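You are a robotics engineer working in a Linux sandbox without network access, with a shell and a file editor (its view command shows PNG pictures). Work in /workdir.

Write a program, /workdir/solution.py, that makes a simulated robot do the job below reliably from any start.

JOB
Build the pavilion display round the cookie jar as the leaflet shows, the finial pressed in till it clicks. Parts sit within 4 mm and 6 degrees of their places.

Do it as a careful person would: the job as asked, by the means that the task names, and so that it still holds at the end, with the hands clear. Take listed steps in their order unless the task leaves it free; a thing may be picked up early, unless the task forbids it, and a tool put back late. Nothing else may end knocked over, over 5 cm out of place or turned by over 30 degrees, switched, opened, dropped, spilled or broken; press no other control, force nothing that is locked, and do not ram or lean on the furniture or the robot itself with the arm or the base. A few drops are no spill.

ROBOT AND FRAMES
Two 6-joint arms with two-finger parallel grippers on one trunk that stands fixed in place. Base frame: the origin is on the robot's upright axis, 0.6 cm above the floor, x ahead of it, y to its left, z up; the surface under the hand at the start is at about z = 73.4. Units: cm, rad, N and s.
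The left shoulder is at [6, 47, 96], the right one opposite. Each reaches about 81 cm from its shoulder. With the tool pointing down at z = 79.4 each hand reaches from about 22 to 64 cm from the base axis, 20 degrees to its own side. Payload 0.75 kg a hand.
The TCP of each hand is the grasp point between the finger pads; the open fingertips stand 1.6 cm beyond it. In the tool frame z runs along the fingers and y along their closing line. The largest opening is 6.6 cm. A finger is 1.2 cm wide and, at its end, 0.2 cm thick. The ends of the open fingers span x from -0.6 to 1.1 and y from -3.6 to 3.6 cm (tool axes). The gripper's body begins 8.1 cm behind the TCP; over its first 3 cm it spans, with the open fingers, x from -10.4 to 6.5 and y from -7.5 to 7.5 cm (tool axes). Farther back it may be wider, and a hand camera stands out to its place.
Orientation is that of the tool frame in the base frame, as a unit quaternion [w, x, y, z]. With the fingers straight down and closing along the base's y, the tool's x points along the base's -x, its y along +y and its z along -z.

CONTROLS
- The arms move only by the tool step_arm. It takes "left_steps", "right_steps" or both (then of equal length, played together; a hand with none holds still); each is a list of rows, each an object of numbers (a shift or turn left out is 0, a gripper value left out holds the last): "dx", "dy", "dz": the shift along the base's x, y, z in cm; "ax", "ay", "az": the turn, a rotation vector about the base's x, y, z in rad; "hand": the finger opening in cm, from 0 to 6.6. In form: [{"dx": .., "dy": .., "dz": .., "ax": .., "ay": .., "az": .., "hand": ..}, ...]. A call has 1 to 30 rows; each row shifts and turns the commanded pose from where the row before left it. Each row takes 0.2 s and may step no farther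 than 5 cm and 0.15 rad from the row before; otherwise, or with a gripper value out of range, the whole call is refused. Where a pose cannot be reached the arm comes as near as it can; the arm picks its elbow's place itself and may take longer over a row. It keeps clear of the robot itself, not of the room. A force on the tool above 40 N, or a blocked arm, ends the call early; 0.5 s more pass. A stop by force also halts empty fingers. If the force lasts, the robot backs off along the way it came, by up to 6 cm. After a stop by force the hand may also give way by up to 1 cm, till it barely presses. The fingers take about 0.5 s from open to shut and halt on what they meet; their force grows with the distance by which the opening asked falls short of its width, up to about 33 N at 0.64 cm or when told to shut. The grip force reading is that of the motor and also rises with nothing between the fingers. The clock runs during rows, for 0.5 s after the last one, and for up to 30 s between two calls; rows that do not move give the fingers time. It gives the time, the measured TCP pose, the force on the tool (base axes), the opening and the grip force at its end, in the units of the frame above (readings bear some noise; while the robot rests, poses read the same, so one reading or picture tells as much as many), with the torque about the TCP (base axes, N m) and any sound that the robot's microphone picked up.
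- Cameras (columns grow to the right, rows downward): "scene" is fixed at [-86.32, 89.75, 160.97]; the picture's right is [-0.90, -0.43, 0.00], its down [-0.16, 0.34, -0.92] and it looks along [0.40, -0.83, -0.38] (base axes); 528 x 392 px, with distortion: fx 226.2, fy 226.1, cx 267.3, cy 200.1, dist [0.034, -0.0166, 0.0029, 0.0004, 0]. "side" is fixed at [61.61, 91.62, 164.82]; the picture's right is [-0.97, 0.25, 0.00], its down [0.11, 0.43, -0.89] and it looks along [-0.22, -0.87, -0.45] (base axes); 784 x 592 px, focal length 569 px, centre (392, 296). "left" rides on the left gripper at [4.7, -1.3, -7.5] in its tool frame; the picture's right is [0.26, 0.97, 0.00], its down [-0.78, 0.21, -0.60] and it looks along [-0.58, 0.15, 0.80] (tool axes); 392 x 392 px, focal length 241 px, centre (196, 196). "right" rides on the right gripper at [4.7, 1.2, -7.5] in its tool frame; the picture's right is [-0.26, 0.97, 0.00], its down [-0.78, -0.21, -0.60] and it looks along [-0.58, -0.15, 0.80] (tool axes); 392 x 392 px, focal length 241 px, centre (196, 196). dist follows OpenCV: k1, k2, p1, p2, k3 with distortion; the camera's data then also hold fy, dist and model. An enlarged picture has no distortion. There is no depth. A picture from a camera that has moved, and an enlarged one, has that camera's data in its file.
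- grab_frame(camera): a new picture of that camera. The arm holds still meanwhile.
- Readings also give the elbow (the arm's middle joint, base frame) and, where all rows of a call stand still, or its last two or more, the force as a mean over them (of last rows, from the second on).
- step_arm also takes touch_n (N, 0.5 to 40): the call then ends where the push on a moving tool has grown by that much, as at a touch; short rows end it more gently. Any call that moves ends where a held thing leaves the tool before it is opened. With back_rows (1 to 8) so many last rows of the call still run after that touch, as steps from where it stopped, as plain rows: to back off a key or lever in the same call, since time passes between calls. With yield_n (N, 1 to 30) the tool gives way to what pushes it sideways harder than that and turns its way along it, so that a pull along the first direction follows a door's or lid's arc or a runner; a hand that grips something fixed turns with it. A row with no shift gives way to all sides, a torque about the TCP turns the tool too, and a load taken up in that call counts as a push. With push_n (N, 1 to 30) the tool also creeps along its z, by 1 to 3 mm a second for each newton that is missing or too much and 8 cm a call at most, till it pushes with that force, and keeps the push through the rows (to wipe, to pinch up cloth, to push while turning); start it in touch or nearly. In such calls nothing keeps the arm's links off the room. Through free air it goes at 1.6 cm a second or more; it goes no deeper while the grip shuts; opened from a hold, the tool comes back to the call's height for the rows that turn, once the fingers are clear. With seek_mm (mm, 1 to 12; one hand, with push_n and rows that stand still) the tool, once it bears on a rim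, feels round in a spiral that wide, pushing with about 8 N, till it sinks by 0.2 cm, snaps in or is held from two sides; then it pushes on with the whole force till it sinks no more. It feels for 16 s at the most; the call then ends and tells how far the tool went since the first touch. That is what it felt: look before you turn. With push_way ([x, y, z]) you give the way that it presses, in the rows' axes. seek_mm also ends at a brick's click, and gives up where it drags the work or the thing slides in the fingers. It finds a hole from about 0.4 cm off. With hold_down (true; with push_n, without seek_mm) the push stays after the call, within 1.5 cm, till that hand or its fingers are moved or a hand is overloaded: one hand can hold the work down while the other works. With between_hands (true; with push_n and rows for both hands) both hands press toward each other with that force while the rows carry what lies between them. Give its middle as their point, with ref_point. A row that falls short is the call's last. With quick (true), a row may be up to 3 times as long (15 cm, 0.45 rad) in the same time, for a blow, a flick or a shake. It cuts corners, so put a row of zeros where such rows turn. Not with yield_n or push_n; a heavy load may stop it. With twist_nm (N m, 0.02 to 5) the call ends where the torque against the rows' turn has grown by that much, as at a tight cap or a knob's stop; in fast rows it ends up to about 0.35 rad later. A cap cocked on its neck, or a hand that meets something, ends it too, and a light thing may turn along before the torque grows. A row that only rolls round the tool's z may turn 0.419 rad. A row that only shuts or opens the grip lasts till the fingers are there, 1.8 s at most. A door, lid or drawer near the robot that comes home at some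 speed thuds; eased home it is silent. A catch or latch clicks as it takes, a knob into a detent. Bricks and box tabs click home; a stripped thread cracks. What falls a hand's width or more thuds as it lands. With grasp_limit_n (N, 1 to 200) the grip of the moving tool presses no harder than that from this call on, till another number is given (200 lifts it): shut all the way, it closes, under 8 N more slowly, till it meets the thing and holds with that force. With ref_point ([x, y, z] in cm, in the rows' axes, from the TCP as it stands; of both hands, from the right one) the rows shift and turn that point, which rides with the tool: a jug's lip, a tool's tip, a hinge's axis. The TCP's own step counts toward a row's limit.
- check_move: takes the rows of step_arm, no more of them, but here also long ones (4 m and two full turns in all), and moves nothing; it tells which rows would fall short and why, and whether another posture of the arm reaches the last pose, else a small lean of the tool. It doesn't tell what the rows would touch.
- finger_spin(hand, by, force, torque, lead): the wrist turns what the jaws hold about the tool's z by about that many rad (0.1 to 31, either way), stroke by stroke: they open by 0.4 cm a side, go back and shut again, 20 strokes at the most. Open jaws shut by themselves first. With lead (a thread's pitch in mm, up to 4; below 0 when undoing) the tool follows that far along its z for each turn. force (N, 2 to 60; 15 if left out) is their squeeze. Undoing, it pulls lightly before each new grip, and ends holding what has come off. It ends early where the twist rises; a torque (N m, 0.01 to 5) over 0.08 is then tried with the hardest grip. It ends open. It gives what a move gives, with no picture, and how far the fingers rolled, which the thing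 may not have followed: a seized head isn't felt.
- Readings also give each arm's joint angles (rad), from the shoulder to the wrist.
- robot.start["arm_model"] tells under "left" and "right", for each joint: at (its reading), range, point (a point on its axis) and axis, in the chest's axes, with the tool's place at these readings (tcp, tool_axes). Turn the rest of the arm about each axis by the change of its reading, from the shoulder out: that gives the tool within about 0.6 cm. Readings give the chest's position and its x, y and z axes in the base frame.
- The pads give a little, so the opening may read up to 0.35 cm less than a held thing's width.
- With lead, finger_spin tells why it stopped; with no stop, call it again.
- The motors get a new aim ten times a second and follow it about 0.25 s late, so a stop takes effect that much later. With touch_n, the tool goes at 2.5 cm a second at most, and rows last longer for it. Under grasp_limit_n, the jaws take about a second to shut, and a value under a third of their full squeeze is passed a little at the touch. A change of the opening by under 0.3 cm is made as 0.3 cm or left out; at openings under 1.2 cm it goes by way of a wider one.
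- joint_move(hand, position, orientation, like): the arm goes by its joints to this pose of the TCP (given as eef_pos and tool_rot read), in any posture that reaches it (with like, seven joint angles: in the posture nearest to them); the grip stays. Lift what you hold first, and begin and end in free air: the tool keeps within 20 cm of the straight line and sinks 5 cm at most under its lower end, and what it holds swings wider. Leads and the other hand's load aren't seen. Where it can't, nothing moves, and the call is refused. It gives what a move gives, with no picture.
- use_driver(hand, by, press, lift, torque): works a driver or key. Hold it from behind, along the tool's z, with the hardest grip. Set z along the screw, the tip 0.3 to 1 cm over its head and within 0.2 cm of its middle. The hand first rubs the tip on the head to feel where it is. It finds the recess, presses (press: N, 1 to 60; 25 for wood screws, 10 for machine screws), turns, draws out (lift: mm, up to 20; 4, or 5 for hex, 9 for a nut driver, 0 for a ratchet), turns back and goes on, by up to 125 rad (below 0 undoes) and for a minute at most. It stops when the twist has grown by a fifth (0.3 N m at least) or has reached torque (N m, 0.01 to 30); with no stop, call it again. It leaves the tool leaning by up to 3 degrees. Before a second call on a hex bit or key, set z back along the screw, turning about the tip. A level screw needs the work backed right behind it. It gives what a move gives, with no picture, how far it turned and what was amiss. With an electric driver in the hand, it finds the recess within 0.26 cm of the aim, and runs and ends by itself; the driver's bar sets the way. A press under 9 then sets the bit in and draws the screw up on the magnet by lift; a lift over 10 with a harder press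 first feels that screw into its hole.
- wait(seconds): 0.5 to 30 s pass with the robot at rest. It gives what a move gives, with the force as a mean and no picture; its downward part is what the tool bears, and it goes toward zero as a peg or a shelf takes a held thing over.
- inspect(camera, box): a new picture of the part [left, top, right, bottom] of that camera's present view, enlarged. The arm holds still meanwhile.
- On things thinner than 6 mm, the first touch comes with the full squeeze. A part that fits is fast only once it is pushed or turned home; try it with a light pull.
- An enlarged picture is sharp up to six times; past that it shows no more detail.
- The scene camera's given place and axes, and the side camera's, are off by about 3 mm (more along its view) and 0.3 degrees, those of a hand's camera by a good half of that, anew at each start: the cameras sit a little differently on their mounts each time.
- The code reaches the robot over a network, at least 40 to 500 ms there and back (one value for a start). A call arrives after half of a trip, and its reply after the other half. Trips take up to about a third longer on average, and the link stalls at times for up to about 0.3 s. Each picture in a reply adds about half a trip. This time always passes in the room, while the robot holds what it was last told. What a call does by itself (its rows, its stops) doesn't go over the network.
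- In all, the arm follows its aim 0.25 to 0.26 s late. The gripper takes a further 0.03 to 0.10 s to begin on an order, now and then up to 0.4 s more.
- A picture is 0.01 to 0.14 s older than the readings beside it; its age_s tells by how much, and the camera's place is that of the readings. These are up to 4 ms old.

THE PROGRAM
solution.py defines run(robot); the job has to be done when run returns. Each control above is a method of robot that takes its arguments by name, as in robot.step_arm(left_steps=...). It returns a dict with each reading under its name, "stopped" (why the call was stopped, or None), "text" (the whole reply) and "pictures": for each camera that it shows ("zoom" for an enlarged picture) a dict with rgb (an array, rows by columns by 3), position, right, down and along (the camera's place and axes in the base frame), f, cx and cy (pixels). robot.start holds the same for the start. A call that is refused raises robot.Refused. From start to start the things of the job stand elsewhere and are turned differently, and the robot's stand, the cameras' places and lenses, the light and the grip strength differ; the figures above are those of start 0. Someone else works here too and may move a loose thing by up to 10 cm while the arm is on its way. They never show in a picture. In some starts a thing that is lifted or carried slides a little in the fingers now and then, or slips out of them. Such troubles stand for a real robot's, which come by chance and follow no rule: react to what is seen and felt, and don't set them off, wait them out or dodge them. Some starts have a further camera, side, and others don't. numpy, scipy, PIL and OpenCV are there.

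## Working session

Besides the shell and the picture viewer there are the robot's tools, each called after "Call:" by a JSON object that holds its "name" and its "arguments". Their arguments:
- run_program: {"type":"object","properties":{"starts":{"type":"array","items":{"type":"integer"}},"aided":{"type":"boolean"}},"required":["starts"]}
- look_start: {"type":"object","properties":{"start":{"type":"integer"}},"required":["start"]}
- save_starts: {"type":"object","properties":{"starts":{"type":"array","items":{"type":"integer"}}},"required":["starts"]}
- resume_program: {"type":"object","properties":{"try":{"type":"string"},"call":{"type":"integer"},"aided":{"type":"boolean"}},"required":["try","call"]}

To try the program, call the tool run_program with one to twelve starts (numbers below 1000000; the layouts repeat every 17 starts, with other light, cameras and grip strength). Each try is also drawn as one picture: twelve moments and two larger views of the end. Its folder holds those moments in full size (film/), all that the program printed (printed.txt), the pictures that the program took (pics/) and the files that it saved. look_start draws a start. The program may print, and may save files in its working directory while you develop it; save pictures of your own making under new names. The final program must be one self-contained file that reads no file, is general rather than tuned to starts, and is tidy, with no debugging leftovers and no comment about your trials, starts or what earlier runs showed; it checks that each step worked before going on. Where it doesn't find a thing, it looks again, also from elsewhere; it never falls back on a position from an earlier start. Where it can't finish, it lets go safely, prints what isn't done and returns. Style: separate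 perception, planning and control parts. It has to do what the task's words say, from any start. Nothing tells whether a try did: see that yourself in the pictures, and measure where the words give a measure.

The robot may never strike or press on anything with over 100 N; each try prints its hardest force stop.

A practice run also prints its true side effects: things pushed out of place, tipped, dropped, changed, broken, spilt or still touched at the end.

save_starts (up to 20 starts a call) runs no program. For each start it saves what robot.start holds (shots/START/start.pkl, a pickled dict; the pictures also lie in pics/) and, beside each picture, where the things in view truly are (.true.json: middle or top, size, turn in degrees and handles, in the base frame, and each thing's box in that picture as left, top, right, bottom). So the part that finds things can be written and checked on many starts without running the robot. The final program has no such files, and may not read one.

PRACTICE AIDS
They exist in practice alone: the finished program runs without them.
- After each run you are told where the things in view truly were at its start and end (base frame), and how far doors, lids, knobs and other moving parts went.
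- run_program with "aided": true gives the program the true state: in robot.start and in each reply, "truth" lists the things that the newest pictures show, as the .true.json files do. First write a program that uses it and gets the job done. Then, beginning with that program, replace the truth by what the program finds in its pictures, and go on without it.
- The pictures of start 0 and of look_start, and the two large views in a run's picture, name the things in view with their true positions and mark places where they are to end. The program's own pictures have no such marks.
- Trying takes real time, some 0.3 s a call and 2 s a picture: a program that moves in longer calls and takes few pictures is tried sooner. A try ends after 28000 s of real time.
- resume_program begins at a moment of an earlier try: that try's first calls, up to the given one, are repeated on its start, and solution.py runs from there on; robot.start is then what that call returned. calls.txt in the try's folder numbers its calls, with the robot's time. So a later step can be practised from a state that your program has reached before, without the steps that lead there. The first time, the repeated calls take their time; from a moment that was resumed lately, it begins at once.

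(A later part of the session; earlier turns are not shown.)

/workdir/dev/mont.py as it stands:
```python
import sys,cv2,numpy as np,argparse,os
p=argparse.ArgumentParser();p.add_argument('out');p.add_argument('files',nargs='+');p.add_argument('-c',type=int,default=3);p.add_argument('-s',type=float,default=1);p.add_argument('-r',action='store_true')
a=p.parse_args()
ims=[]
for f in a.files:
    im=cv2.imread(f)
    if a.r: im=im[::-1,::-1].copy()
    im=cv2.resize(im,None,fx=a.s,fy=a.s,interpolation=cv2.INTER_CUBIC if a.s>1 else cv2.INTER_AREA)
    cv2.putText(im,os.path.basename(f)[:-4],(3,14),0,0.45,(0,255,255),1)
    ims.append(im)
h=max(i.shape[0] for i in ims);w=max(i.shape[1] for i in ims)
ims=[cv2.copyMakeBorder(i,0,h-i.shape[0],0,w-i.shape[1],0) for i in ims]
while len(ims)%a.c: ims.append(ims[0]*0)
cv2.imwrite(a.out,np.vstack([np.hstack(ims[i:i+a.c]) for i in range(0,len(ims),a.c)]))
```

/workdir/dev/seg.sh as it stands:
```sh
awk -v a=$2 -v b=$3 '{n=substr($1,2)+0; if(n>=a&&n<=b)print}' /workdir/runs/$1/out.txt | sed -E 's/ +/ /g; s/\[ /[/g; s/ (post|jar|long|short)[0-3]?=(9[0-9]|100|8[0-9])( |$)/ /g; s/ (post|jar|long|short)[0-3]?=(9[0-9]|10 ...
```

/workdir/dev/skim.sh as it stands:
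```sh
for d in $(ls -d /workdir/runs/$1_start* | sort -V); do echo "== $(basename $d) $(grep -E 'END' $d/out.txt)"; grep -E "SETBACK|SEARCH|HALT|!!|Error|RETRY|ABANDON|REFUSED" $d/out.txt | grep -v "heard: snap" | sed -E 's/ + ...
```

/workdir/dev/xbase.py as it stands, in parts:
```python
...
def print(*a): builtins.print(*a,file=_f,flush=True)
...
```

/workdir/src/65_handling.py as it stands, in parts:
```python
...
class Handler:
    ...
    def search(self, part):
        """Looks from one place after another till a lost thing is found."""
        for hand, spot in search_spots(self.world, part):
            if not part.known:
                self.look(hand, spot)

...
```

Call:
{"name": "run_program", "arguments": {"starts": [649510,357419,562509,724258,358249,895640,469122,183849,466680,692378,296657,517846]}}

```text
start 649510: the program ran to its end; ended at 1381 s after 862 calls; force stops 0; side effects: none; picture: runs/024_start649510/film.png
truly, at the start (base frame, cm): pavilion plinth middle [51.6, -10.3, 75.0], turned 83.0 degrees; post middle [30.2, 31.1, 82.2], turned -85.0 degrees; post middle [30.6, 26.6, 82.2], turned -85.0 degrees; post middle [31.0, 22.1, 82.2], turned -85.0 degrees; post middle [31.4, 17.6, 82.2], turned -85.0 degrees; cookie jar middle [36.0, -24.7, 76.5], turned 65.0 degrees; long beam middle [49.1, 5.1, 74.4], turned -175.0 degrees; long beam middle [45.0, 17.9, 74.4], turned -104.0 degrees; short beam middle [40.9, 37.0, 74.4], turned 44.0 degrees; short beam middle [68.0, 17.5, 74.4], turned 27.0 degrees; wide roof middle [54.6, -37.9, 76.3], turned -74.0 degrees; steep roof middle [37.8, -36.1, 78.2], turned 98.0 degrees; finial middle [61.8, 9.8, 74.4], turned 160.0 degrees; post holder middle [31.0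, 22.1, 74.8], turned -85.0 degrees
truly, at the end (base frame, cm): pavilion plinth middle [51.6, -10.3, 75.0], turned 83.0 degrees; post middle [46.4, -2.6, 82.6], turned -52.0 degrees; post middle [44.6, -16.5, 82.6], turned 42.0 degrees; post middle [54.5, -17.7, 82.6], turned 174.0 degrees; post middle [56.3, -3.9, 82.6], turned -99.0 degrees; cookie jar middle [50.4, -10.2, 78.5], turned 10.0 degrees; long beam middle [55.4, -10.8, 87.2], turned -98.0 degrees; long beam middle [45.5, -9.5, 87.2], turned -98.0 degrees; short beam middle [49.6, -17.1, 88.8], turned 173.0 degrees; short beam middle [51.4, -3.2, 88.8], turned -8.0 degrees; wide roof middle [50.5, -10.1, 92.3], turned 83.0 degrees; steep roof middle [50.5, -10.1, 97.8], turned -97.0 degrees; finial middle [50.5, -10.1, 103.5], turned -106.0 degrees; post holder middle [30.8, 22.2, 74.8], turned -84.0 degrees
The pavilion is built, and the finial has clicked in.

start 357419: the program ran to its end; ended at 1167 s after 743 calls; force stops 0; side effects: none; picture: runs/024_start357419/film.png
truly, at the start (base frame, cm): pavilion plinth middle [41.4, -17.7, 76.3], turned 179.0 degrees; post middle [32.1, 15.0, 83.4], turned -92.0 degrees; post middle [32.0, 10.5, 83.4], turned -92.0 degrees; post middle [31.8, 6.0, 83.4], turned -92.0 degrees; post middle [31.7, 1.5, 83.4], turned -92.0 degrees; cookie jar middle [30.6, -33.5, 77.7], turned -53.0 degrees; long beam middle [68.4, -21.4, 75.7], turned 22.0 degrees; long beam middle [46.0, 18.3, 75.7], turned -92.0 degrees; short beam middle [27.4, -15.5, 75.7], turned 83.0 degrees; short beam middle [60.6, -3.2, 75.7], turned 141.0 degrees; wide roof middle [49.6, -54.8, 77.6], turned 96.0 degrees; steep roof middle [26.9, -58.0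, 79.4], turned -135.0 degrees; finial middle [55.0, 22.9, 75.7], turned -159.0 degrees; post holder middle [31.8, 6.0, 76.1], turned -92.0 degrees
truly, at the end (base frame, cm): pavilion plinth middle [41.4, -17.7, 76.3], turned 179.0 degrees; post middle [34.3, -23.8, 83.8], turned -77.0 degrees; post middle [34.5, -13.8, 83.8], turned -78.0 degrees; post middle [48.3, -24.1, 83.8], turned -120.0 degrees; post middle [48.5, -14.1, 83.8], turned -104.0 degrees; cookie jar middle [41.3, -19.0, 79.7], turned -40.0 degrees; long beam middle [41.6, -13.9, 88.5], turned -1.0 degrees; long beam middle [41.4, -23.9, 88.5], turned 179.0 degrees; short beam middle [48.5, -19.1, 90.1], turned 89.0 degrees; wide roof middle [41.3, -18.9, 93.6], turned 179.0 degrees; steep roof middle [41.3, -19.0, 99.0], turned 179.0 degrees; finial middle [41.3, -19.0, 104.8], turned -118.0 degrees
The pavilion is built, and the finial has clicked in.

start 562509: the program ran to its end; ended at 1051 s after 765 calls; force stops 0; side effects: none; picture: runs/024_start562509/film.png
truly, at the start (base frame, cm): pavilion plinth middle [35.4, -21.1, 76.3], turned 83.0 degrees; post middle [33.9, 13.9, 83.4], turned -77.0 degrees; post middle [34.9, 9.5, 83.4], turned -77.0 degrees; post middle [36.0, 5.2, 83.4], turned -77.0 degrees; post middle [37.0, 0.8, 83.4], turned -77.0 degrees; cookie jar middle [52.3, -35.4, 77.7], turned -141.0 degrees; long beam middle [49.6, -20.8, 75.7], turned -83.0 degrees; long beam middle [61.2, -3.6, 75.7], turned -103.0 degrees; short beam middle [45.8, 21.8, 75.7], turned -27.0 degrees; short beam middle [51.4, 5.7, 75.7], turned -95.0 degrees; wide roof middle [44.4, -56.3, 77.6], turned -99.0 degrees; steep roof middle [26.5, -59.1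, 79.4], turned 162.0 degrees; finial middle [60.3, -21.8, 75.7], turned -24.0 degrees; post holder middle [36.0, 5.2, 76.1], turned -77.0 degrees
truly, at the end (base frame, cm): pavilion plinth middle [35.4, -21.1, 76.3], turned 83.0 degrees; post middle [28.5, -27.4, 83.8], turned -156.0 degrees; post middle [38.4, -28.5, 83.8], turned -157.0 degrees; post middle [30.1, -13.5, 83.8], turned -112.0 degrees; post middle [40.0, -14.6, 83.8], turned -96.0 degrees; cookie jar middle [34.2, -21.1, 79.7], turned -105.0 degrees; long beam middle [39.2, -21.5, 88.5], turned -96.0 degrees; long beam middle [29.3, -20.4, 88.5], turned -97.0 degrees; short beam middle [35.1, -14.0, 90.1], turned 174.0 degrees; short beam middle [33.5, -28.0, 90.1], turned 173.0 degrees; wide roof middle [34.2, -21.0, 93.6], turned 83.0 degrees; steep roof middle [34.1, -21.1, 99.0], turned -97.0 degrees; finial middle [34.1, -21.1, 104.8], turned -98.0 degrees
The pavilion is built, and the finial has clicked in.

start 724258: the program ran to its end; ended at 1194 s after 819 calls; force stops 0; side effects: none; picture: runs/024_start724258/film.png
truly, at the start (base frame, cm): pavilion plinth middle [47.1, -12.7, 75.0], turned -178.0 degrees; post middle [31.6, 10.9, 82.2], turned -68.0 degrees; post middle [33.3, 6.7, 82.2], turned -68.0 degrees; cookie jar middle [38.9, -55.5, 76.5], turned 88.0 degrees; long beam middle [39.9, 16.2, 74.4], turned 93.0 degrees; long beam middle [46.6, 12.6, 74.4], turned -81.0 degrees; short beam middle [63.7, -0.1, 74.4], turned 65.0 degrees; short beam middle [66.1, 15.9, 74.4], turned 38.0 degrees; wide roof middle [56.0, -56.9, 76.3], turned 105.0 degrees; steep roof middle [45.3, -36.1, 78.2], turned 162.0 degrees; finial middle [42.4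, 22.9, 74.4], turned -55.0 degrees; post holder middle [31.6, 10.9, 74.8], turned -68.0 degrees
truly, at the end (base frame, cm): pavilion plinth middle [47.1, -12.7, 75.0], turned -178.0 degrees; post middle [39.9, -9.2, 82.6], turned -11.0 degrees; post middle [40.3, -19.2, 82.5], turned -146.0 degrees; post middle [53.9, -8.7, 82.6], turned -103.0 degrees; cookie jar middle [47.1, -13.8, 78.5], turned 135.0 degrees; wide roof middle [47.1, -14.0, 92.3], turned -178.0 degrees; steep roof middle [47.0, -14.0, 97.7], turned -178.0 degrees; finial middle [47.0, -14.0, 103.5], turned -53.0 degrees
The pavilion is built, and the finial has clicked in.

start 358249: the program ran to its end; ended at 1169 s after 894 calls; force stops 0; side effects: none; picture: runs/024_start358249/film.png
truly, at the start (base frame, cm): pavilion plinth middle [51.6, -10.4, 76.1], turned 83.0 degrees; post middle [30.3, 31.1, 83.3], turned -85.0 degrees; post middle [30.7, 26.6, 83.3], turned -85.0 degrees; post middle [31.0, 22.1, 83.3], turned -85.0 degrees; post middle [31.4, 17.6, 83.3], turned -85.0 degrees; cookie jar middle [36.0, -24.7, 77.6], turned 65.0 degrees; long beam middle [49.1, 5.1, 75.5], turned -175.0 degrees; long beam middle [45.0, 17.9, 75.5], turned -104.0 degrees; short beam middle [40.9, 37.0, 75.5], turned 44.0 degrees; short beam middle [68.1, 17.4, 75.5], turned 27.0 degrees; wide roof middle [54.6, -37.9, 77.4], turned -74.0 degrees; steep roof middle [37.8, -36.1, 79.3], turned 98.0 degrees; finial middle [61.8, 9.7, 75.5], turned 160.0 degrees; post holder middle [31.0, 22.1, 75.9], turned -85.0 degrees
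truly, at the end (base frame, cm): pavilion plinth middle [51.6, -10.3, 76.1], turned 83.0 degrees; post middle [46.4, -2.6, 83.7], turned -62.0 degrees; post middle [44.5, -16.5, 83.7], turned 39.0 degrees; post middle [54.4, -17.8, 83.7], turned 172.0 degrees; post middle [56.3, -3.9, 83.7], turned -98.0 degrees; cookie jar middle [50.5, -10.1, 79.6], turned 8.0 degrees; long beam middle [55.3, -10.8, 88.3], turned -97.0 degrees; long beam middle [45.4, -9.5, 88.3], turned -98.0 degrees; wide roof middle [50.4, -10.1, 93.4], turned 83.0 degrees; steep roof middle [50.5, -10.2, 98.9], turned -97.0 degrees; finial middle [50.5, -10.2, 104.6], turned -87.0 degrees; post holder middle [31.0, 22.1, 75.9], turned -85.0 degrees
The pavilion is built, and the finial has clicked in.

start 895640: the program ran to its end; ended at 1051 s after 738 calls; force stops 0; side effects: none; picture: runs/024_start895640/film.png
truly, at the start (base frame, cm): pavilion plinth middle [39.4, -12.2, 74.7], turned 2.0 degrees; post middle [39.2, 22.6, 81.9], turned -94.0 degrees; post middle [38.9, 18.1, 81.9], turned -94.0 degrees; post middle [38.6, 13.6, 81.9], turned -94.0 degrees; post middle [38.3, 9.1, 81.9], turned -94.0 degrees; cookie jar middle [36.9, -29.3, 76.2], turned -33.0 degrees; long beam middle [55.6, 11.7, 74.1], turned 67.0 degrees; long beam middle [55.1, 27.7, 74.1], turned -159.0 degrees; short beam middle [70.7, 16.4, 74.1], turned 148.0 degrees; short beam middle [58.7, -7.3, 74.1], turned 137.0 degrees; wide roof middle [53.8, -39.0, 76.0], turned 85.0 degrees; steep roof middle [35.9, -49.4, 77.9], turned 18.0 degrees; finial middle [59.4, -16.8, 74.1], turned 110.0 degrees; post holder middle [38.6, 13.6, 74.5], turned -94.0 degrees
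truly, at the end (base frame, cm): pavilion plinth middle [39.4, -12.2, 74.7], turned 2.0 degrees; post middle [32.5, -16.2, 82.3], turned 17.0 degrees; post middle [46.2, -5.8, 82.3], turned -63.0 degrees; post middle [32.2, -6.2, 82.3], turned -116.0 degrees; post middle [46.5, -15.8, 82.3], turned -147.0 degrees; cookie jar middle [39.3, -11.0, 78.2], turned -11.0 degrees; long beam middle [39.5, -16.0, 86.9], turned -178.0 degrees; long beam middle [39.2, -6.0, 86.9], turned -178.0 degrees; short beam middle [32.4, -11.2, 88.5], turned 92.0 degrees; short beam middle [46.4, -10.8, 88.5], turned -88.0 degrees; wide roof middle [39.3, -11.1, 92.0], turned 2.0 degrees; steep roof middle [39.3, -11.1, 97.4], turned 2.0 degrees; finial middle [39.3, -11.1, 103.2], turned -159.0 degrees
The pavilion is built, and the finial has clicked in.

start 469122: the program ran to its end; ended at 1134 s after 887 calls; force stops 0; side effects: none; picture: runs/024_start469122/film.png
truly, at the start (base frame, cm): pavilion plinth middle [47.1, -12.7, 75.5], turned -178.0 degrees; post middle [28.3, 19.2, 82.6], turned -68.0 degrees; post middle [30.0, 15.0, 82.6], turned -68.0 degrees; post middle [31.6, 10.9, 82.6], turned -68.0 degrees; post middle [33.3, 6.7, 82.6], turned -68.0 degrees; cookie jar middle [38.9, -55.5, 76.9], turned 88.0 degrees; long beam middle [39.9, 16.2, 74.9], turned 93.0 degrees; long beam middle [46.6, 12.6, 74.9], turned -81.0 degrees; short beam middle [63.7, -0.1, 74.9], turned 65.0 degrees; short beam middle [66.1, 15.9, 74.9], turned 38.0 degrees; wide roof middle [56.0, -56.9, 76.8], turned 105.0 degrees; steep roof middle [45.3, -36.1, 78.6], turned 162.0 degrees; finial middle [42.4, 22.9, 74.9], turned -55.0 degrees; post holder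 middle [31.6, 10.9, 75.3], turned -68.0 degrees
truly, at the end (base frame, cm): pavilion plinth middle [47.1, -12.7, 75.5], turned -178.0 degrees; post middle [39.9, -9.2, 83.0], turned -9.0 degrees; post middle [40.3, -19.2, 83.0], turned -148.0 degrees; post middle [54.4, -18.6, 83.0], turned -98.0 degrees; cookie jar middle [47.2, -13.9, 78.9], turned 142.0 degrees; wide roof middle [47.1, -13.8, 92.7], turned -177.0 degrees; steep roof middle [47.2, -13.8, 98.2], turned -177.0 degrees; finial middle [47.2, -13.8, 104.0], turned -52.0 degrees
The pavilion is built, and the finial has clicked in.

start 183849: the program ran to its end; ended at 1079 s after 772 calls; force stops 0; side effects: none; picture: runs/024_start183849/film.png
truly, at the start (base frame, cm): pavilion plinth middle [41.4, -17.7, 76.1], turned 179.0 degrees; post middle [32.1, 15.0, 83.3], turned -92.0 degrees; post middle [32.0, 10.5, 83.3], turned -92.0 degrees; post middle [31.8, 6.0, 83.3], turned -92.0 degrees; post middle [31.7, 1.5, 83.3], turned -92.0 degrees; cookie jar middle [30.6, -33.5, 77.6], turned -53.0 degrees; long beam middle [68.4, -21.4, 75.5], turned 22.0 degrees; long beam middle [46.0, 18.3, 75.5], turned -92.0 degrees; short beam middle [27.4, -15.5, 75.5], turned 83.0 degrees; short beam middle [60.6, -3.2, 75.5], turned 141.0 degrees; wide roof middle [49.6, -54.8, 77.4], turned 96.0 degrees; steep roof middle [26.9, -58.0, 79.3], turned -135.0 degrees; finial middle [55.0, 22.9, 75.5], turned -159.0 degrees; post holder middle [31.8, 6.0, 75.9], turned -92.0 degrees
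truly, at the end (base frame, cm): pavilion plinth middle [41.4, -17.7, 76.1], turned 179.0 degrees; post middle [34.3, -23.8, 83.7], turned -77.0 degrees; post middle [34.5, -13.8, 83.7], turned -78.0 degrees; post middle [48.3, -24.1, 83.7], turned -118.0 degrees; post middle [48.5, -14.1, 83.7], turned -104.0 degrees; cookie jar middle [41.5, -18.9, 79.6], turned -43.0 degrees; long beam middle [41.6, -13.9, 88.3], turned -1.0 degrees; long beam middle [41.3, -23.9, 88.3], turned 179.0 degrees; short beam middle [48.5, -19.1, 89.9], turned 89.0 degrees; short beam middle [34.4, -18.8, 89.9], turned 89.0 degrees; wide roof middle [41.3, -19.0, 93.4], turned 179.0 degrees; steep roof middle [41.3, -19.0, 98.9], turned 179.0 degrees; finial middle [41.3, -19.0, 104.6], turned -117.0 degrees
The pavilion is built, and the finial has clicked in.

start 466680: the program ran to its end; ended at 1227 s after 688 calls; force stops 0; side effects: none; picture: runs/024_start466680/film.png
truly, at the start (base frame, cm): pavilion plinth middle [35.4, -21.1, 74.6], turned 83.0 degrees; post middle [33.9, 13.9, 81.7], turned -77.0 degrees; post middle [34.9, 9.6, 81.7], turned -77.0 degrees; post middle [36.0, 5.2, 81.7], turned -77.0 degrees; post middle [37.0, 0.8, 81.7], turned -77.0 degrees; cookie jar middle [52.3, -35.4, 76.0], turned -141.0 degrees; long beam middle [49.6, -20.8, 74.0], turned -83.0 degrees; long beam middle [61.2, -3.6, 74.0], turned -103.0 degrees; short beam middle [45.8, 21.8, 74.0], turned -27.0 degrees; short beam middle [51.4, 5.7, 74.0], turned -95.0 degrees; wide roof middle [44.4, -56.3, 75.9], turned -99.0 degrees; steep roof middle [26.5, -59.1, 77.7], turned 162.0 degrees; post holder middle [36.0, 5.2, 74.4], turned -77.0 degrees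; pavilion leaflet middle [70.5, -49.4, 86.4], turned -91.0 degrees
truly, at the end (base frame, cm): pavilion plinth middle [35.4, -21.1, 74.6], turned 83.0 degrees; post middle [28.4, -27.4, 82.1], turned -161.0 degrees; post middle [38.4, -28.5, 82.1], turned -158.0 degrees; post middle [30.0, -13.5, 82.1], turned -110.0 degrees; post middle [40.0, -14.6, 82.1], turned -110.0 degrees; cookie jar middle [34.1, -21.0, 78.0], turned -112.0 degrees; long beam middle [39.2, -21.5, 86.8], turned -97.0 degrees; long beam middle [29.2, -20.4, 86.8], turned 83.0 degrees; short beam middle [35.0, -14.0, 88.4], turned 174.0 degrees; short beam middle [33.4, -27.9, 88.4], turned 174.0 degrees; wide roof middle [34.1, -21.0, 91.9], turned 83.0 degrees; steep roof middle [34.1, -20.9, 97.3], turned -97.0 degrees; finial middle [34.1, -20.9, 103.1], turned -95.0 degrees
The pavilion is built, and the finial has clicked in.

start 692378: the program ran to its end; ended at 1539 s after 923 calls; force stops 0; side effects: none; picture: runs/024_start692378/film.png
truly, at the start (base frame, cm): pavilion plinth middle [65.4, -13.4, 75.6], turned 103.0 degrees; post middle [31.8, 22.7, 82.8], turned -85.0 degrees; post middle [32.2, 18.2, 82.8], turned -85.0 degrees; post middle [32.6, 13.7, 82.8], turned -85.0 degrees; post middle [33.0, 9.3, 82.8], turned -85.0 degrees; cookie jar middle [46.2, -35.4, 77.1], turned -149.0 degrees; long beam middle [49.3, -4.8, 75.0], turned 107.0 degrees; long beam middle [45.0, 16.4, 75.0], turned 141.0 degrees; short beam middle [67.9, 11.8, 75.0], turned -153.0 degrees; short beam middle [34.8, -12.8, 75.0], turned 45.0 degrees; wide roof middle [47.1, -53.4, 76.9], turned -171.0 degrees; steep roof middle [47.5, -20.6, 78.8], turned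 82.0 degrees; finial middle [34.5, -28.2, 75.0], turned 166.0 degrees; post holder middle [32.6, 13.7, 75.4], turned -85.0 degrees
truly, at the end (base frame, cm): pavilion plinth middle [53.1, -18.8, 75.6], turned 100.0 degrees; post middle [45.8, -13.0, 83.2], turned -19.0 degrees; post middle [48.3, -26.8, 83.2], turned 161.0 degrees; post middle [55.6, -11.2, 83.2], turned -108.0 degrees; cookie jar middle [52.0, -19.0, 79.1], turned -136.0 degrees; long beam middle [47.1, -19.9, 87.8], turned -80.0 degrees; wide roof middle [51.9, -18.9, 92.9], turned 100.0 degrees; steep roof middle [51.9, -18.9, 98.4], turned -80.0 degrees; finial middle [51.9, -18.9, 104.1], turned -80.0 degrees
The pavilion is built, and the finial has clicked in.

start 296657: the program ran to its end; ended at 1264 s after 869 calls; force stops 0; side effects: none; picture: runs/024_start296657/film.png
truly, at the start (base frame, cm): pavilion plinth middle [47.1, -12.7, 75.2], turned -178.0 degrees; post middle [28.3, 19.2, 82.3], turned -68.0 degrees; post middle [30.0, 15.0, 82.3], turned -68.0 degrees; post middle [31.6, 10.9, 82.3], turned -68.0 degrees; post middle [33.3, 6.7, 82.3], turned -68.0 degrees; cookie jar middle [38.9, -55.5, 76.6], turned 88.0 degrees; long beam middle [39.9, 16.2, 74.6], turned 93.0 degrees; long beam middle [46.6, 12.6, 74.6], turned -81.0 degrees; short beam middle [63.7, -0.1, 74.6], turned 65.0 degrees; short beam middle [66.1, 15.9, 74.6], turned 38.0 degrees; wide roof middle [56.0, -56.9, 76.5], turned 105.0 degrees; steep roof middle [45.3, -36.1, 78.3], turned 162.0 degrees; finial middle [42.4, 22.9, 74.6], turned -55.0 degrees; post holder middle [31.6, 10.9, 75.0], turned -68.0 degrees
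truly, at the end (base frame, cm): pavilion plinth middle [47.1, -12.7, 75.2], turned -178.0 degrees; post middle [39.9, -9.2, 82.7], turned -13.0 degrees; post middle [40.3, -19.2, 82.7], turned -156.0 degrees; post middle [54.3, -18.6, 82.7], turned -86.0 degrees; post middle [53.9, -8.6, 82.7], turned -102.0 degrees; cookie jar middle [47.2, -13.8, 78.6], turned 149.0 degrees; long beam middle [47.4, -18.9, 87.4], turned 2.0 degrees; long beam middle [46.9, -8.9, 87.4], turned -178.0 degrees; short beam middle [54.1, -13.6, 88.9], turned 92.0 degrees; short beam middle [40.1, -14.2, 88.9], turned -88.0 degrees; wide roof middle [47.0, -13.9, 92.4], turned -178.0 degrees; steep roof middle [47.0, -13.9, 97.9], turned -178.0 degrees; finial middle [47.0, -13.9, 103.7], turned -33.0 degrees
The pavilion is built, and the finial has clicked in.

start 517846: the program ran to its end; ended at 1180 s after 882 calls; force stops 0; side effects: none; picture: runs/024_start517846/film.png
truly, at the start (base frame, cm): pavilion plinth middle [55.8, -15.6, 76.3], turned 85.0 degrees; post middle [30.6, 16.4, 83.4], turned -90.0 degrees; post middle [30.6, 11.9, 83.4], turned -90.0 degrees; post middle [30.6, 7.4, 83.4], turned -90.0 degrees; post middle [30.6, 2.9, 83.4], turned -90.0 degrees; cookie jar middle [39.2, -40.4, 77.7], turned -137.0 degrees; long beam middle [34.3, 31.0, 75.7], turned -1.0 degrees; long beam middle [52.6, 14.2, 75.7], turned 107.0 degrees; short beam middle [44.5, 4.6, 75.7], turned 72.0 degrees; short beam middle [68.9, 15.9, 75.7], turned -71.0 degrees; wide roof middle [55.1, -45.0, 77.6], turned 95.0 degrees; steep roof middle [39.4, -26.3, 79.4], turned -80.0 degrees; finial middle [39.9, 20.1, 75.7], turned -62.0 degrees; post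 holder middle [30.6, 7.4, 76.1], turned -90.0 degrees
truly, at the end (base frame, cm): pavilion plinth middle [55.8, -15.6, 76.3], turned 85.0 degrees; post middle [49.0, -22.1, 83.8], turned -97.0 degrees; cookie jar middle [54.7, -15.5, 79.7], turned -45.0 degrees; long beam middle [49.6, -15.1, 88.5], turned -95.0 degrees; wide roof middle [54.5, -15.5, 93.6], turned 85.0 degrees; steep roof middle [54.4, -15.6, 99.0], turned -95.0 degrees; finial middle [54.4, -15.6, 104.8], turned -85.0 degrees
The pavilion is built, and the finial has clicked in.
```

```bash
cd /workdir; sh dev/skim.sh 024 | cut -c1-500; grep -c "heard: snap" runs/02[34]*/out.txt | sed 's/.*://' | tr '\n' ' '; grep -h DONE runs/02[34]*/out.txt | python -c "
import sys,re,numpy as np
a=np.array([[float(x) for x in re.search(r'DONE \[(.*)\]',l)[1].split()] for l in sys.stdin]);d=np.hypot(a[:,0],a[:,1]);print(len(a),np.sort(d)[-12:].round(2),np.abs(a[:,2]).max(),np.abs(a[:,3:]).max())"
```

```text
== 024_start183849 [772] END t=1079 real=1545 cpu=92
[215] RETRY post2;[499] SETBACK the short beam is not where it was;
== 024_start296657 [869] END t=1264 real=1844 cpu=89
[119] SEARCH short0 [56.36 2.8 74.51];[177] SEARCH short1 [59.19 19.26 74.45];[350] RETRY post0;
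== 024_start357419 [743] END t=1167 real=1716 cpu=88
[397] SETBACK the long beam is not where it was;[397] SEARCH long1 [39.5 20.78 75.6 ];
== 024_start358249 [894] END t=1169 real=1613 cpu=78
[66] !! step_arm stopped in row 6 (right hand): the held thing left the tool; the commanded pose is now the me;[66] SETBACK the right arm stopped short;[68] SEARCH jar [ 40.64 -21.8 87.86];[169] SEARCH short0 [63.18 22.5 75.51];[454] RETRY long0;
== 024_start466680 [688] END t=1227 real=1612 cpu=65

== 024_start469122 [887] END t=1134 real=1844 cpu=91
[111] SEARCH short0 [56.42 2.76 74.76];[167] SEARCH short1 [59.23 19.24 74.68];[458] SETBACK the long beam is not where it was;
== 024_start517846 [882] END t=1180 real=1571 cpu=77
[404] RETRY long0;[419] RETRY long0;
== 024_start562509 [765] END t=1051 real=1377 cpu=89
[72] SEARCH wide [ 45.1 -58.44 74.91];[109] SETBACK the cookie jar is not where it was;[109] SEARCH jar [ 52.73 -36.25 76.07];[115] SETBACK the cookie jar is not where it was;[115] SEARCH long0 [ 50.49 -21.21 73.76];[122] SETBACK the cookie jar is not where it was;[122] SEARCH long0 [ 49.84 -21.38 73.99];[129] SETBACK the cookie jar is not where it was;
== 024_start649510 [862] END t=1381 real=2417 cpu=78
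[130] SEARCH short0 [63.05 22.54 74.43];[212] SETBACK the left arm has no clear way;[628] SETBACK the wide roof is not where it was;[628] SEARCH wide [ 55.55 -37.92 76.22];[791] RETRY finial;[811] RETRY finial;
== 024_start692378 [923] END t=1539 real=1777 cpu=83
[130] SEARCH plinth [ 49.99 -18.91 75.56];[192] SEARCH short1 [61.33 17.62 75.02];[509] RETRY long1;[529] RETRY long1;
== 024_start724258 [819] END t=1194 real=1757 cpu=89
[110] SETBACK the short beam is not where it was;[158] SEARCH short1 [59.23 19.35 74.24];
== 024_start895640 [738] END t=1051 real=1408 cpu=80
[88] SETBACK the short beam is not where it was;[88] SEARCH short0 [59.04 -6.78 74.05];[107] SEARCH short0 [ 60.15 -21.85 74.06];
1 1 1 1 1 1 1 1 1 1 1 1 1 1 1 1 1 1 1 1 1 1 1 1 288 [0.13 0.14 0.14 0.14 0.14 0.14 0.15 0.15 0.15 0.16 0.16 0.17] 0.05 0.01
```

```bash
cd /workdir; sh dev/seg.sh 024_start562509 0 145 210 | grep -vE "glide|settle|anchor"
```

```text
[9] LOSE plinth
[11] see #8nospot:plinth95/132 #8SPOT:leafle95/52
[11] LOSE wide
[13] see #8nospot:wide92/42 #8nospot:steep47/75 #8nospot:holder53/113
[13] LOSE long0
[14] see #8nospot:long0100/32
[14] LOSE long1
[15] see #8nospot:long1100/32 #8nospot:short018/29 #8nospot:short118/29
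[15] LOSE jar
[16] see #8nospot:jar100/34 #8nospot:finial66/51
[20] see #18r leafle?36w #18nospot:wide57/85 #18nospot:steep36/73 #18nospot:short030/15 #18nospot:short130/15
[20] LOSE jar
[21] see #18nospot:jar97/19
[23] see #23r leafle=69w/2.67
[28] see #25r leafle=94w/2.86 #25nospot:long070/28 #25nospot:long170/28 #25nospot:finial65/56
[32] see #30r leafle?53w #30nospot:wide57/36 #30nospot:steep31/71 #30nospot:short025/25 #30nospot:short125/25 #30nospot:jar56/34
[35] see #34r leafle=94w/3.40
[35] LOSE plinth
[37] see #34nospot:plinth76/25 #34nospot:wide61/65 #34nospot:steep41/75
[37] LOSE long0
[38] LOSE long0
[39] LOSE long0
[40] see #34nospot:long085/102
[40] LOSE long1
[41] LOSE long1
[42] LOSE long1
[44] see #34nospot:long185/103 #34nospot:short016/36 #34nospot:short116/36
[44] LOSE jar
[45] see #34nospot:jar100/17 #34SPOT:finial95/63
[50] see #47r leafle=63w/0.49 finial=90w/2.46 #47nospot:plinth42/87 #47nospot:wide62/38 #47nospot:steep16/47 #47nospot:holder53/188
[50] LOSE long0
[52] see #47nospot:long082/56
[52] LOSE long1
[53] LOSE long1
[55] see #47nospot:long182/56 #47SPOT:short0100/100 #47nospot:short117/46 #47nospot:jar100/34
[63] see #58l leafle=100w/2.88 short0=100w/2.13 finial=82w/2.29 #58SPOT:plinth100/179 #58SPOT:holder95/317 #58SPOT:long0100/123 #58SPOT:long1100/74 #58SPOT:jar100/58
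[66] see #65l plinth=100w/0.69 holder=88w/0.26 post3=86 long0=100w long1=97w short0=98w #65SPOT:short1100/91
[68] see #68l plinth=67/1.64 holder=92w/1.29 long0=71w/0.69 long1=100w/0.77 short0=98w/0.92 short1=96w/1.01
[70] see #70l short1=100w/0.72
[72] see #72l holder?93w post0?15 short0=100w/1.47 short1=99w/1.19
[72] SURVEYED 72.37 [array([-0.5, 1.2, 2.1, -2.7, -4.8, 0.3]), array([-0.1, -1.1, 1. , -2.9, 0.5, 2.5])] lost ['wide', 'steep']
[72] SEARCH wide [45.1 -58.44 74.91]
[75] see #75r leafle?70w long0?9 jar=100w/1.69 #75nospot:wide50/94 #75nospot:steep30/74
[77] see #77r leafle=100w/0.56 #77nospot:wide49/95 #77nospot:steep23/67
[80] see #79r leafle=84w/0.86 long0?54 jar=100w/1.46 finial=85w/1.42 #79nospot:wide59/90 #79nospot:steep45/79
[83] see #82r leafle=100w/2.32 #82nospot:wide59/78 #82nospot:steep54/76
[85] see #85r leafle=97w/1.62 #85nospot:wide49/55 #85nospot:steep53/72
[87] see #87r leafle=78w/0.95 long0=78w/0.81 jar=100w/0.25 finial=80w #87nospot:wide50/91 #87nospot:steep52/78
[89] see #89r leafle=100/0.64 #89nospot:wide48/62 #89nospot:steep44/78
[92] see #91nospot:wide12/35 #91nospot:steep73/74
[96] see #94nospot:wide66/44 #94nospot:steep72/78
[99] see #98r leafle=73w/1.41 long0=61/0.37 jar=86w/0.46 finial?72w #98nospot:wide58/73 #98nospot:steep28/75
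[102] see #101r leafle=100w/1.60 #101nospot:wide60/91 #101nospot:steep38/77
[104] see #104r plinth=87w/1.67 leafle=100w/0.68 long0=100w/0.15 jar=100w/1.37 finial!73w
[104] LOSE finial
[107] see #104SPOT:wide99/223 #104SPOT:steep99/199 #104SPOT:finial97/69
[107] PICK jar right cost 0.0 lean 0.00>0.00 open 6.6 at [52.72 -36.27 76.08] to plinth [-0. 0. 2.] t=133 real=151 cpu=30
[109] see #109r leafle=96w/2.41 wide=100w/0.69 long0?53w jar!39w
[109] LOSE jar
[109] see #109nospot:jar39/27
[109] SETBACK the cookie jar is not where it was
[109] SEARCH jar [52.73 -36.25 76.07]
[112] see #111r leafle=66w/1.33 wide=72w/0.39 long0=100w/0.74 long1=100w/0.78 finial=95 #111SPOT:jar92/96
[112] PICK jar right cost 0.5 lean 0.00>0.00 open 6.6 at [53.04 -36.07 75.91] to plinth [0. 0. 2.] t=144 real=162 cpu=31
[114] see #114r leafle=80w/0.46 long0!57w
[114] LOSE long0
[114] see #114r jar!36w
[114] LOSE jar
[115] see #114nospot:long058/63 #114nospot:jar40/28
[115] SETBACK the cookie jar is not where it was
[115] SEARCH long0 [50.49 -21.21 73.76]
[119] see #117r plinth=99w/0.84 leafle=90w/2.00 wide=85 long1=97w/0.36 short0=96w/0.66 finial=79w/0.18 #117SPOT:long0100/122 #117SPOT:jar96/61
[119] PICK jar right cost 0.3 lean 0.15>0.15 open 6.6 at [53.11 -36.02 76.05] to plinth [-0. -0. 2.] t=152 real=178 cpu=34
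[121] see #121r leafle?67w wide=99w/0.18 long0!58w
[121] LOSE long0
[121] see #121r jar!40w
[121] LOSE jar
[122] LOSE long0
[122] see #121nospot:long094/52 #121nospot:jar42/44
[122] SETBACK the cookie jar is not where it was
[122] SEARCH long0 [49.84 -21.38 73.99]
[126] see #124r plinth=100w/0.58 leafle=94w/0.33 wide=100 long1=94w short0=100w finial=81w #124SPOT:long0100/122 #124SPOT:jar99/66
[126] PICK jar right cost 0.1 lean 0.15>0.15 open 6.6 at [53.06 -36. 76.1 ] to plinth [-0. 0. 2.] t=162 real=194 cpu=36
[128] see #128r leafle?68w wide=94w/0.21 long0=100w/1.10 jar!47w
[128] LOSE jar
[129] see #128SPOT:jar100/47
[129] SETBACK the cookie jar is not where it was
[129] PICK jar right cost 1.1 lean 0.15>0.15 open 6.6 at [52.46 -35.49 76.15] to plinth [0. -0. 2.] t=167 real=200 cpu=37
[131] see #131r leafle?79w long0=100w/0.17 jar=100w
[135] see #135r leafle?74w long0=100w/0.17 jar=100w
[139] held 5.18
[142] SET jar right cost 1.1 lean 0.15>0.15 open 6.6 at [52.46 -35.54 77.56] to plinth [0. -0. 2.] t=184 real=210 cpu=37
[143] see #143r jar=100w/0.41
```

```bash
cd /workdir; sh dev/seg.sh 024_start649510 185 225 170 | grep -vE "glide|settle"
```

```text
[188] see #188l plinth=92w #187r plinth=99w/0.16
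[188] see #188l #187r #188l #187r 
[188] DONE [-0.01 -0.01 0. -0. -0. -0. ]
[188] PICK post0 left cost 1.3 lean 0.45>0.45 open 3.8 at [31.32 31.1 82.15] to plinth [-7. -5. 2.8] t=326 real=317 cpu=37
[189] anchor right [-0.87 -0.98 -0.48 0.03 0.51 -0.39]
[193] see #193l plinth=78w/0.40 leafle=100/0.20 wide=89w/0.17 steep=92w holder=96w long0=72w long1=100w short0=95w short1=100w 
[196] see #196l plinth=81w leafle=92 wide=88w steep=94w holder=95w long0=70w long1=99w short1=100w 
[206] held 1.54
[211] SET post0 left cost 1.3 lean 0.45>0.45 open 3.8 at [31.19 31.05 85.04] to plinth [-7. -5. 2.8] t=364 real=339 cpu=38
[212] see #212l post0=93w/0.28
[212] SETBACK the left arm has no clear way
[212] SET post0 left cost 1.3 lean 0.49>0.45 open 3.8 at [31.07 31.39 85.29] to plinth [-7. -5. 2.8] t=364 real=340 cpu=38
[213] see #213l post0=93w/0.03
[218] see #218r plinth=97w leafle=100w/0.43 holder=82w/0.20 post0=98w/0.43 long1=84w short0=85w short1=96w finial=86w
[221] see #221r plinth=99w post0=97w/0.09 #220l plinth=95w post0=85w/0.01
[221] misfit [-0.19 0.14 4.61] inhand [-0.28 -0.03 -0.2 -0.01 -0. -0. ]
[225] see #225r plinth=98w post0=99w/0.07 #224l plinth=96w post0=84w/0.03
[225] misfit [-0.16 0.24 2.09] inhand [-0.26 -0.03 -0.2 -0.01 -0. -0. ]
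```

```bash
cd /workdir/runs/024_start562509; python ../../dev/mont.py /tmp/m.png f0008.jpg f0010.jpg f0018.jpg f0023.jpg f0025.jpg f0030.jpg f0034.jpg f0047.jpg f0058.jpg -c 3 -s 0.8
```

```text
(no output)
```

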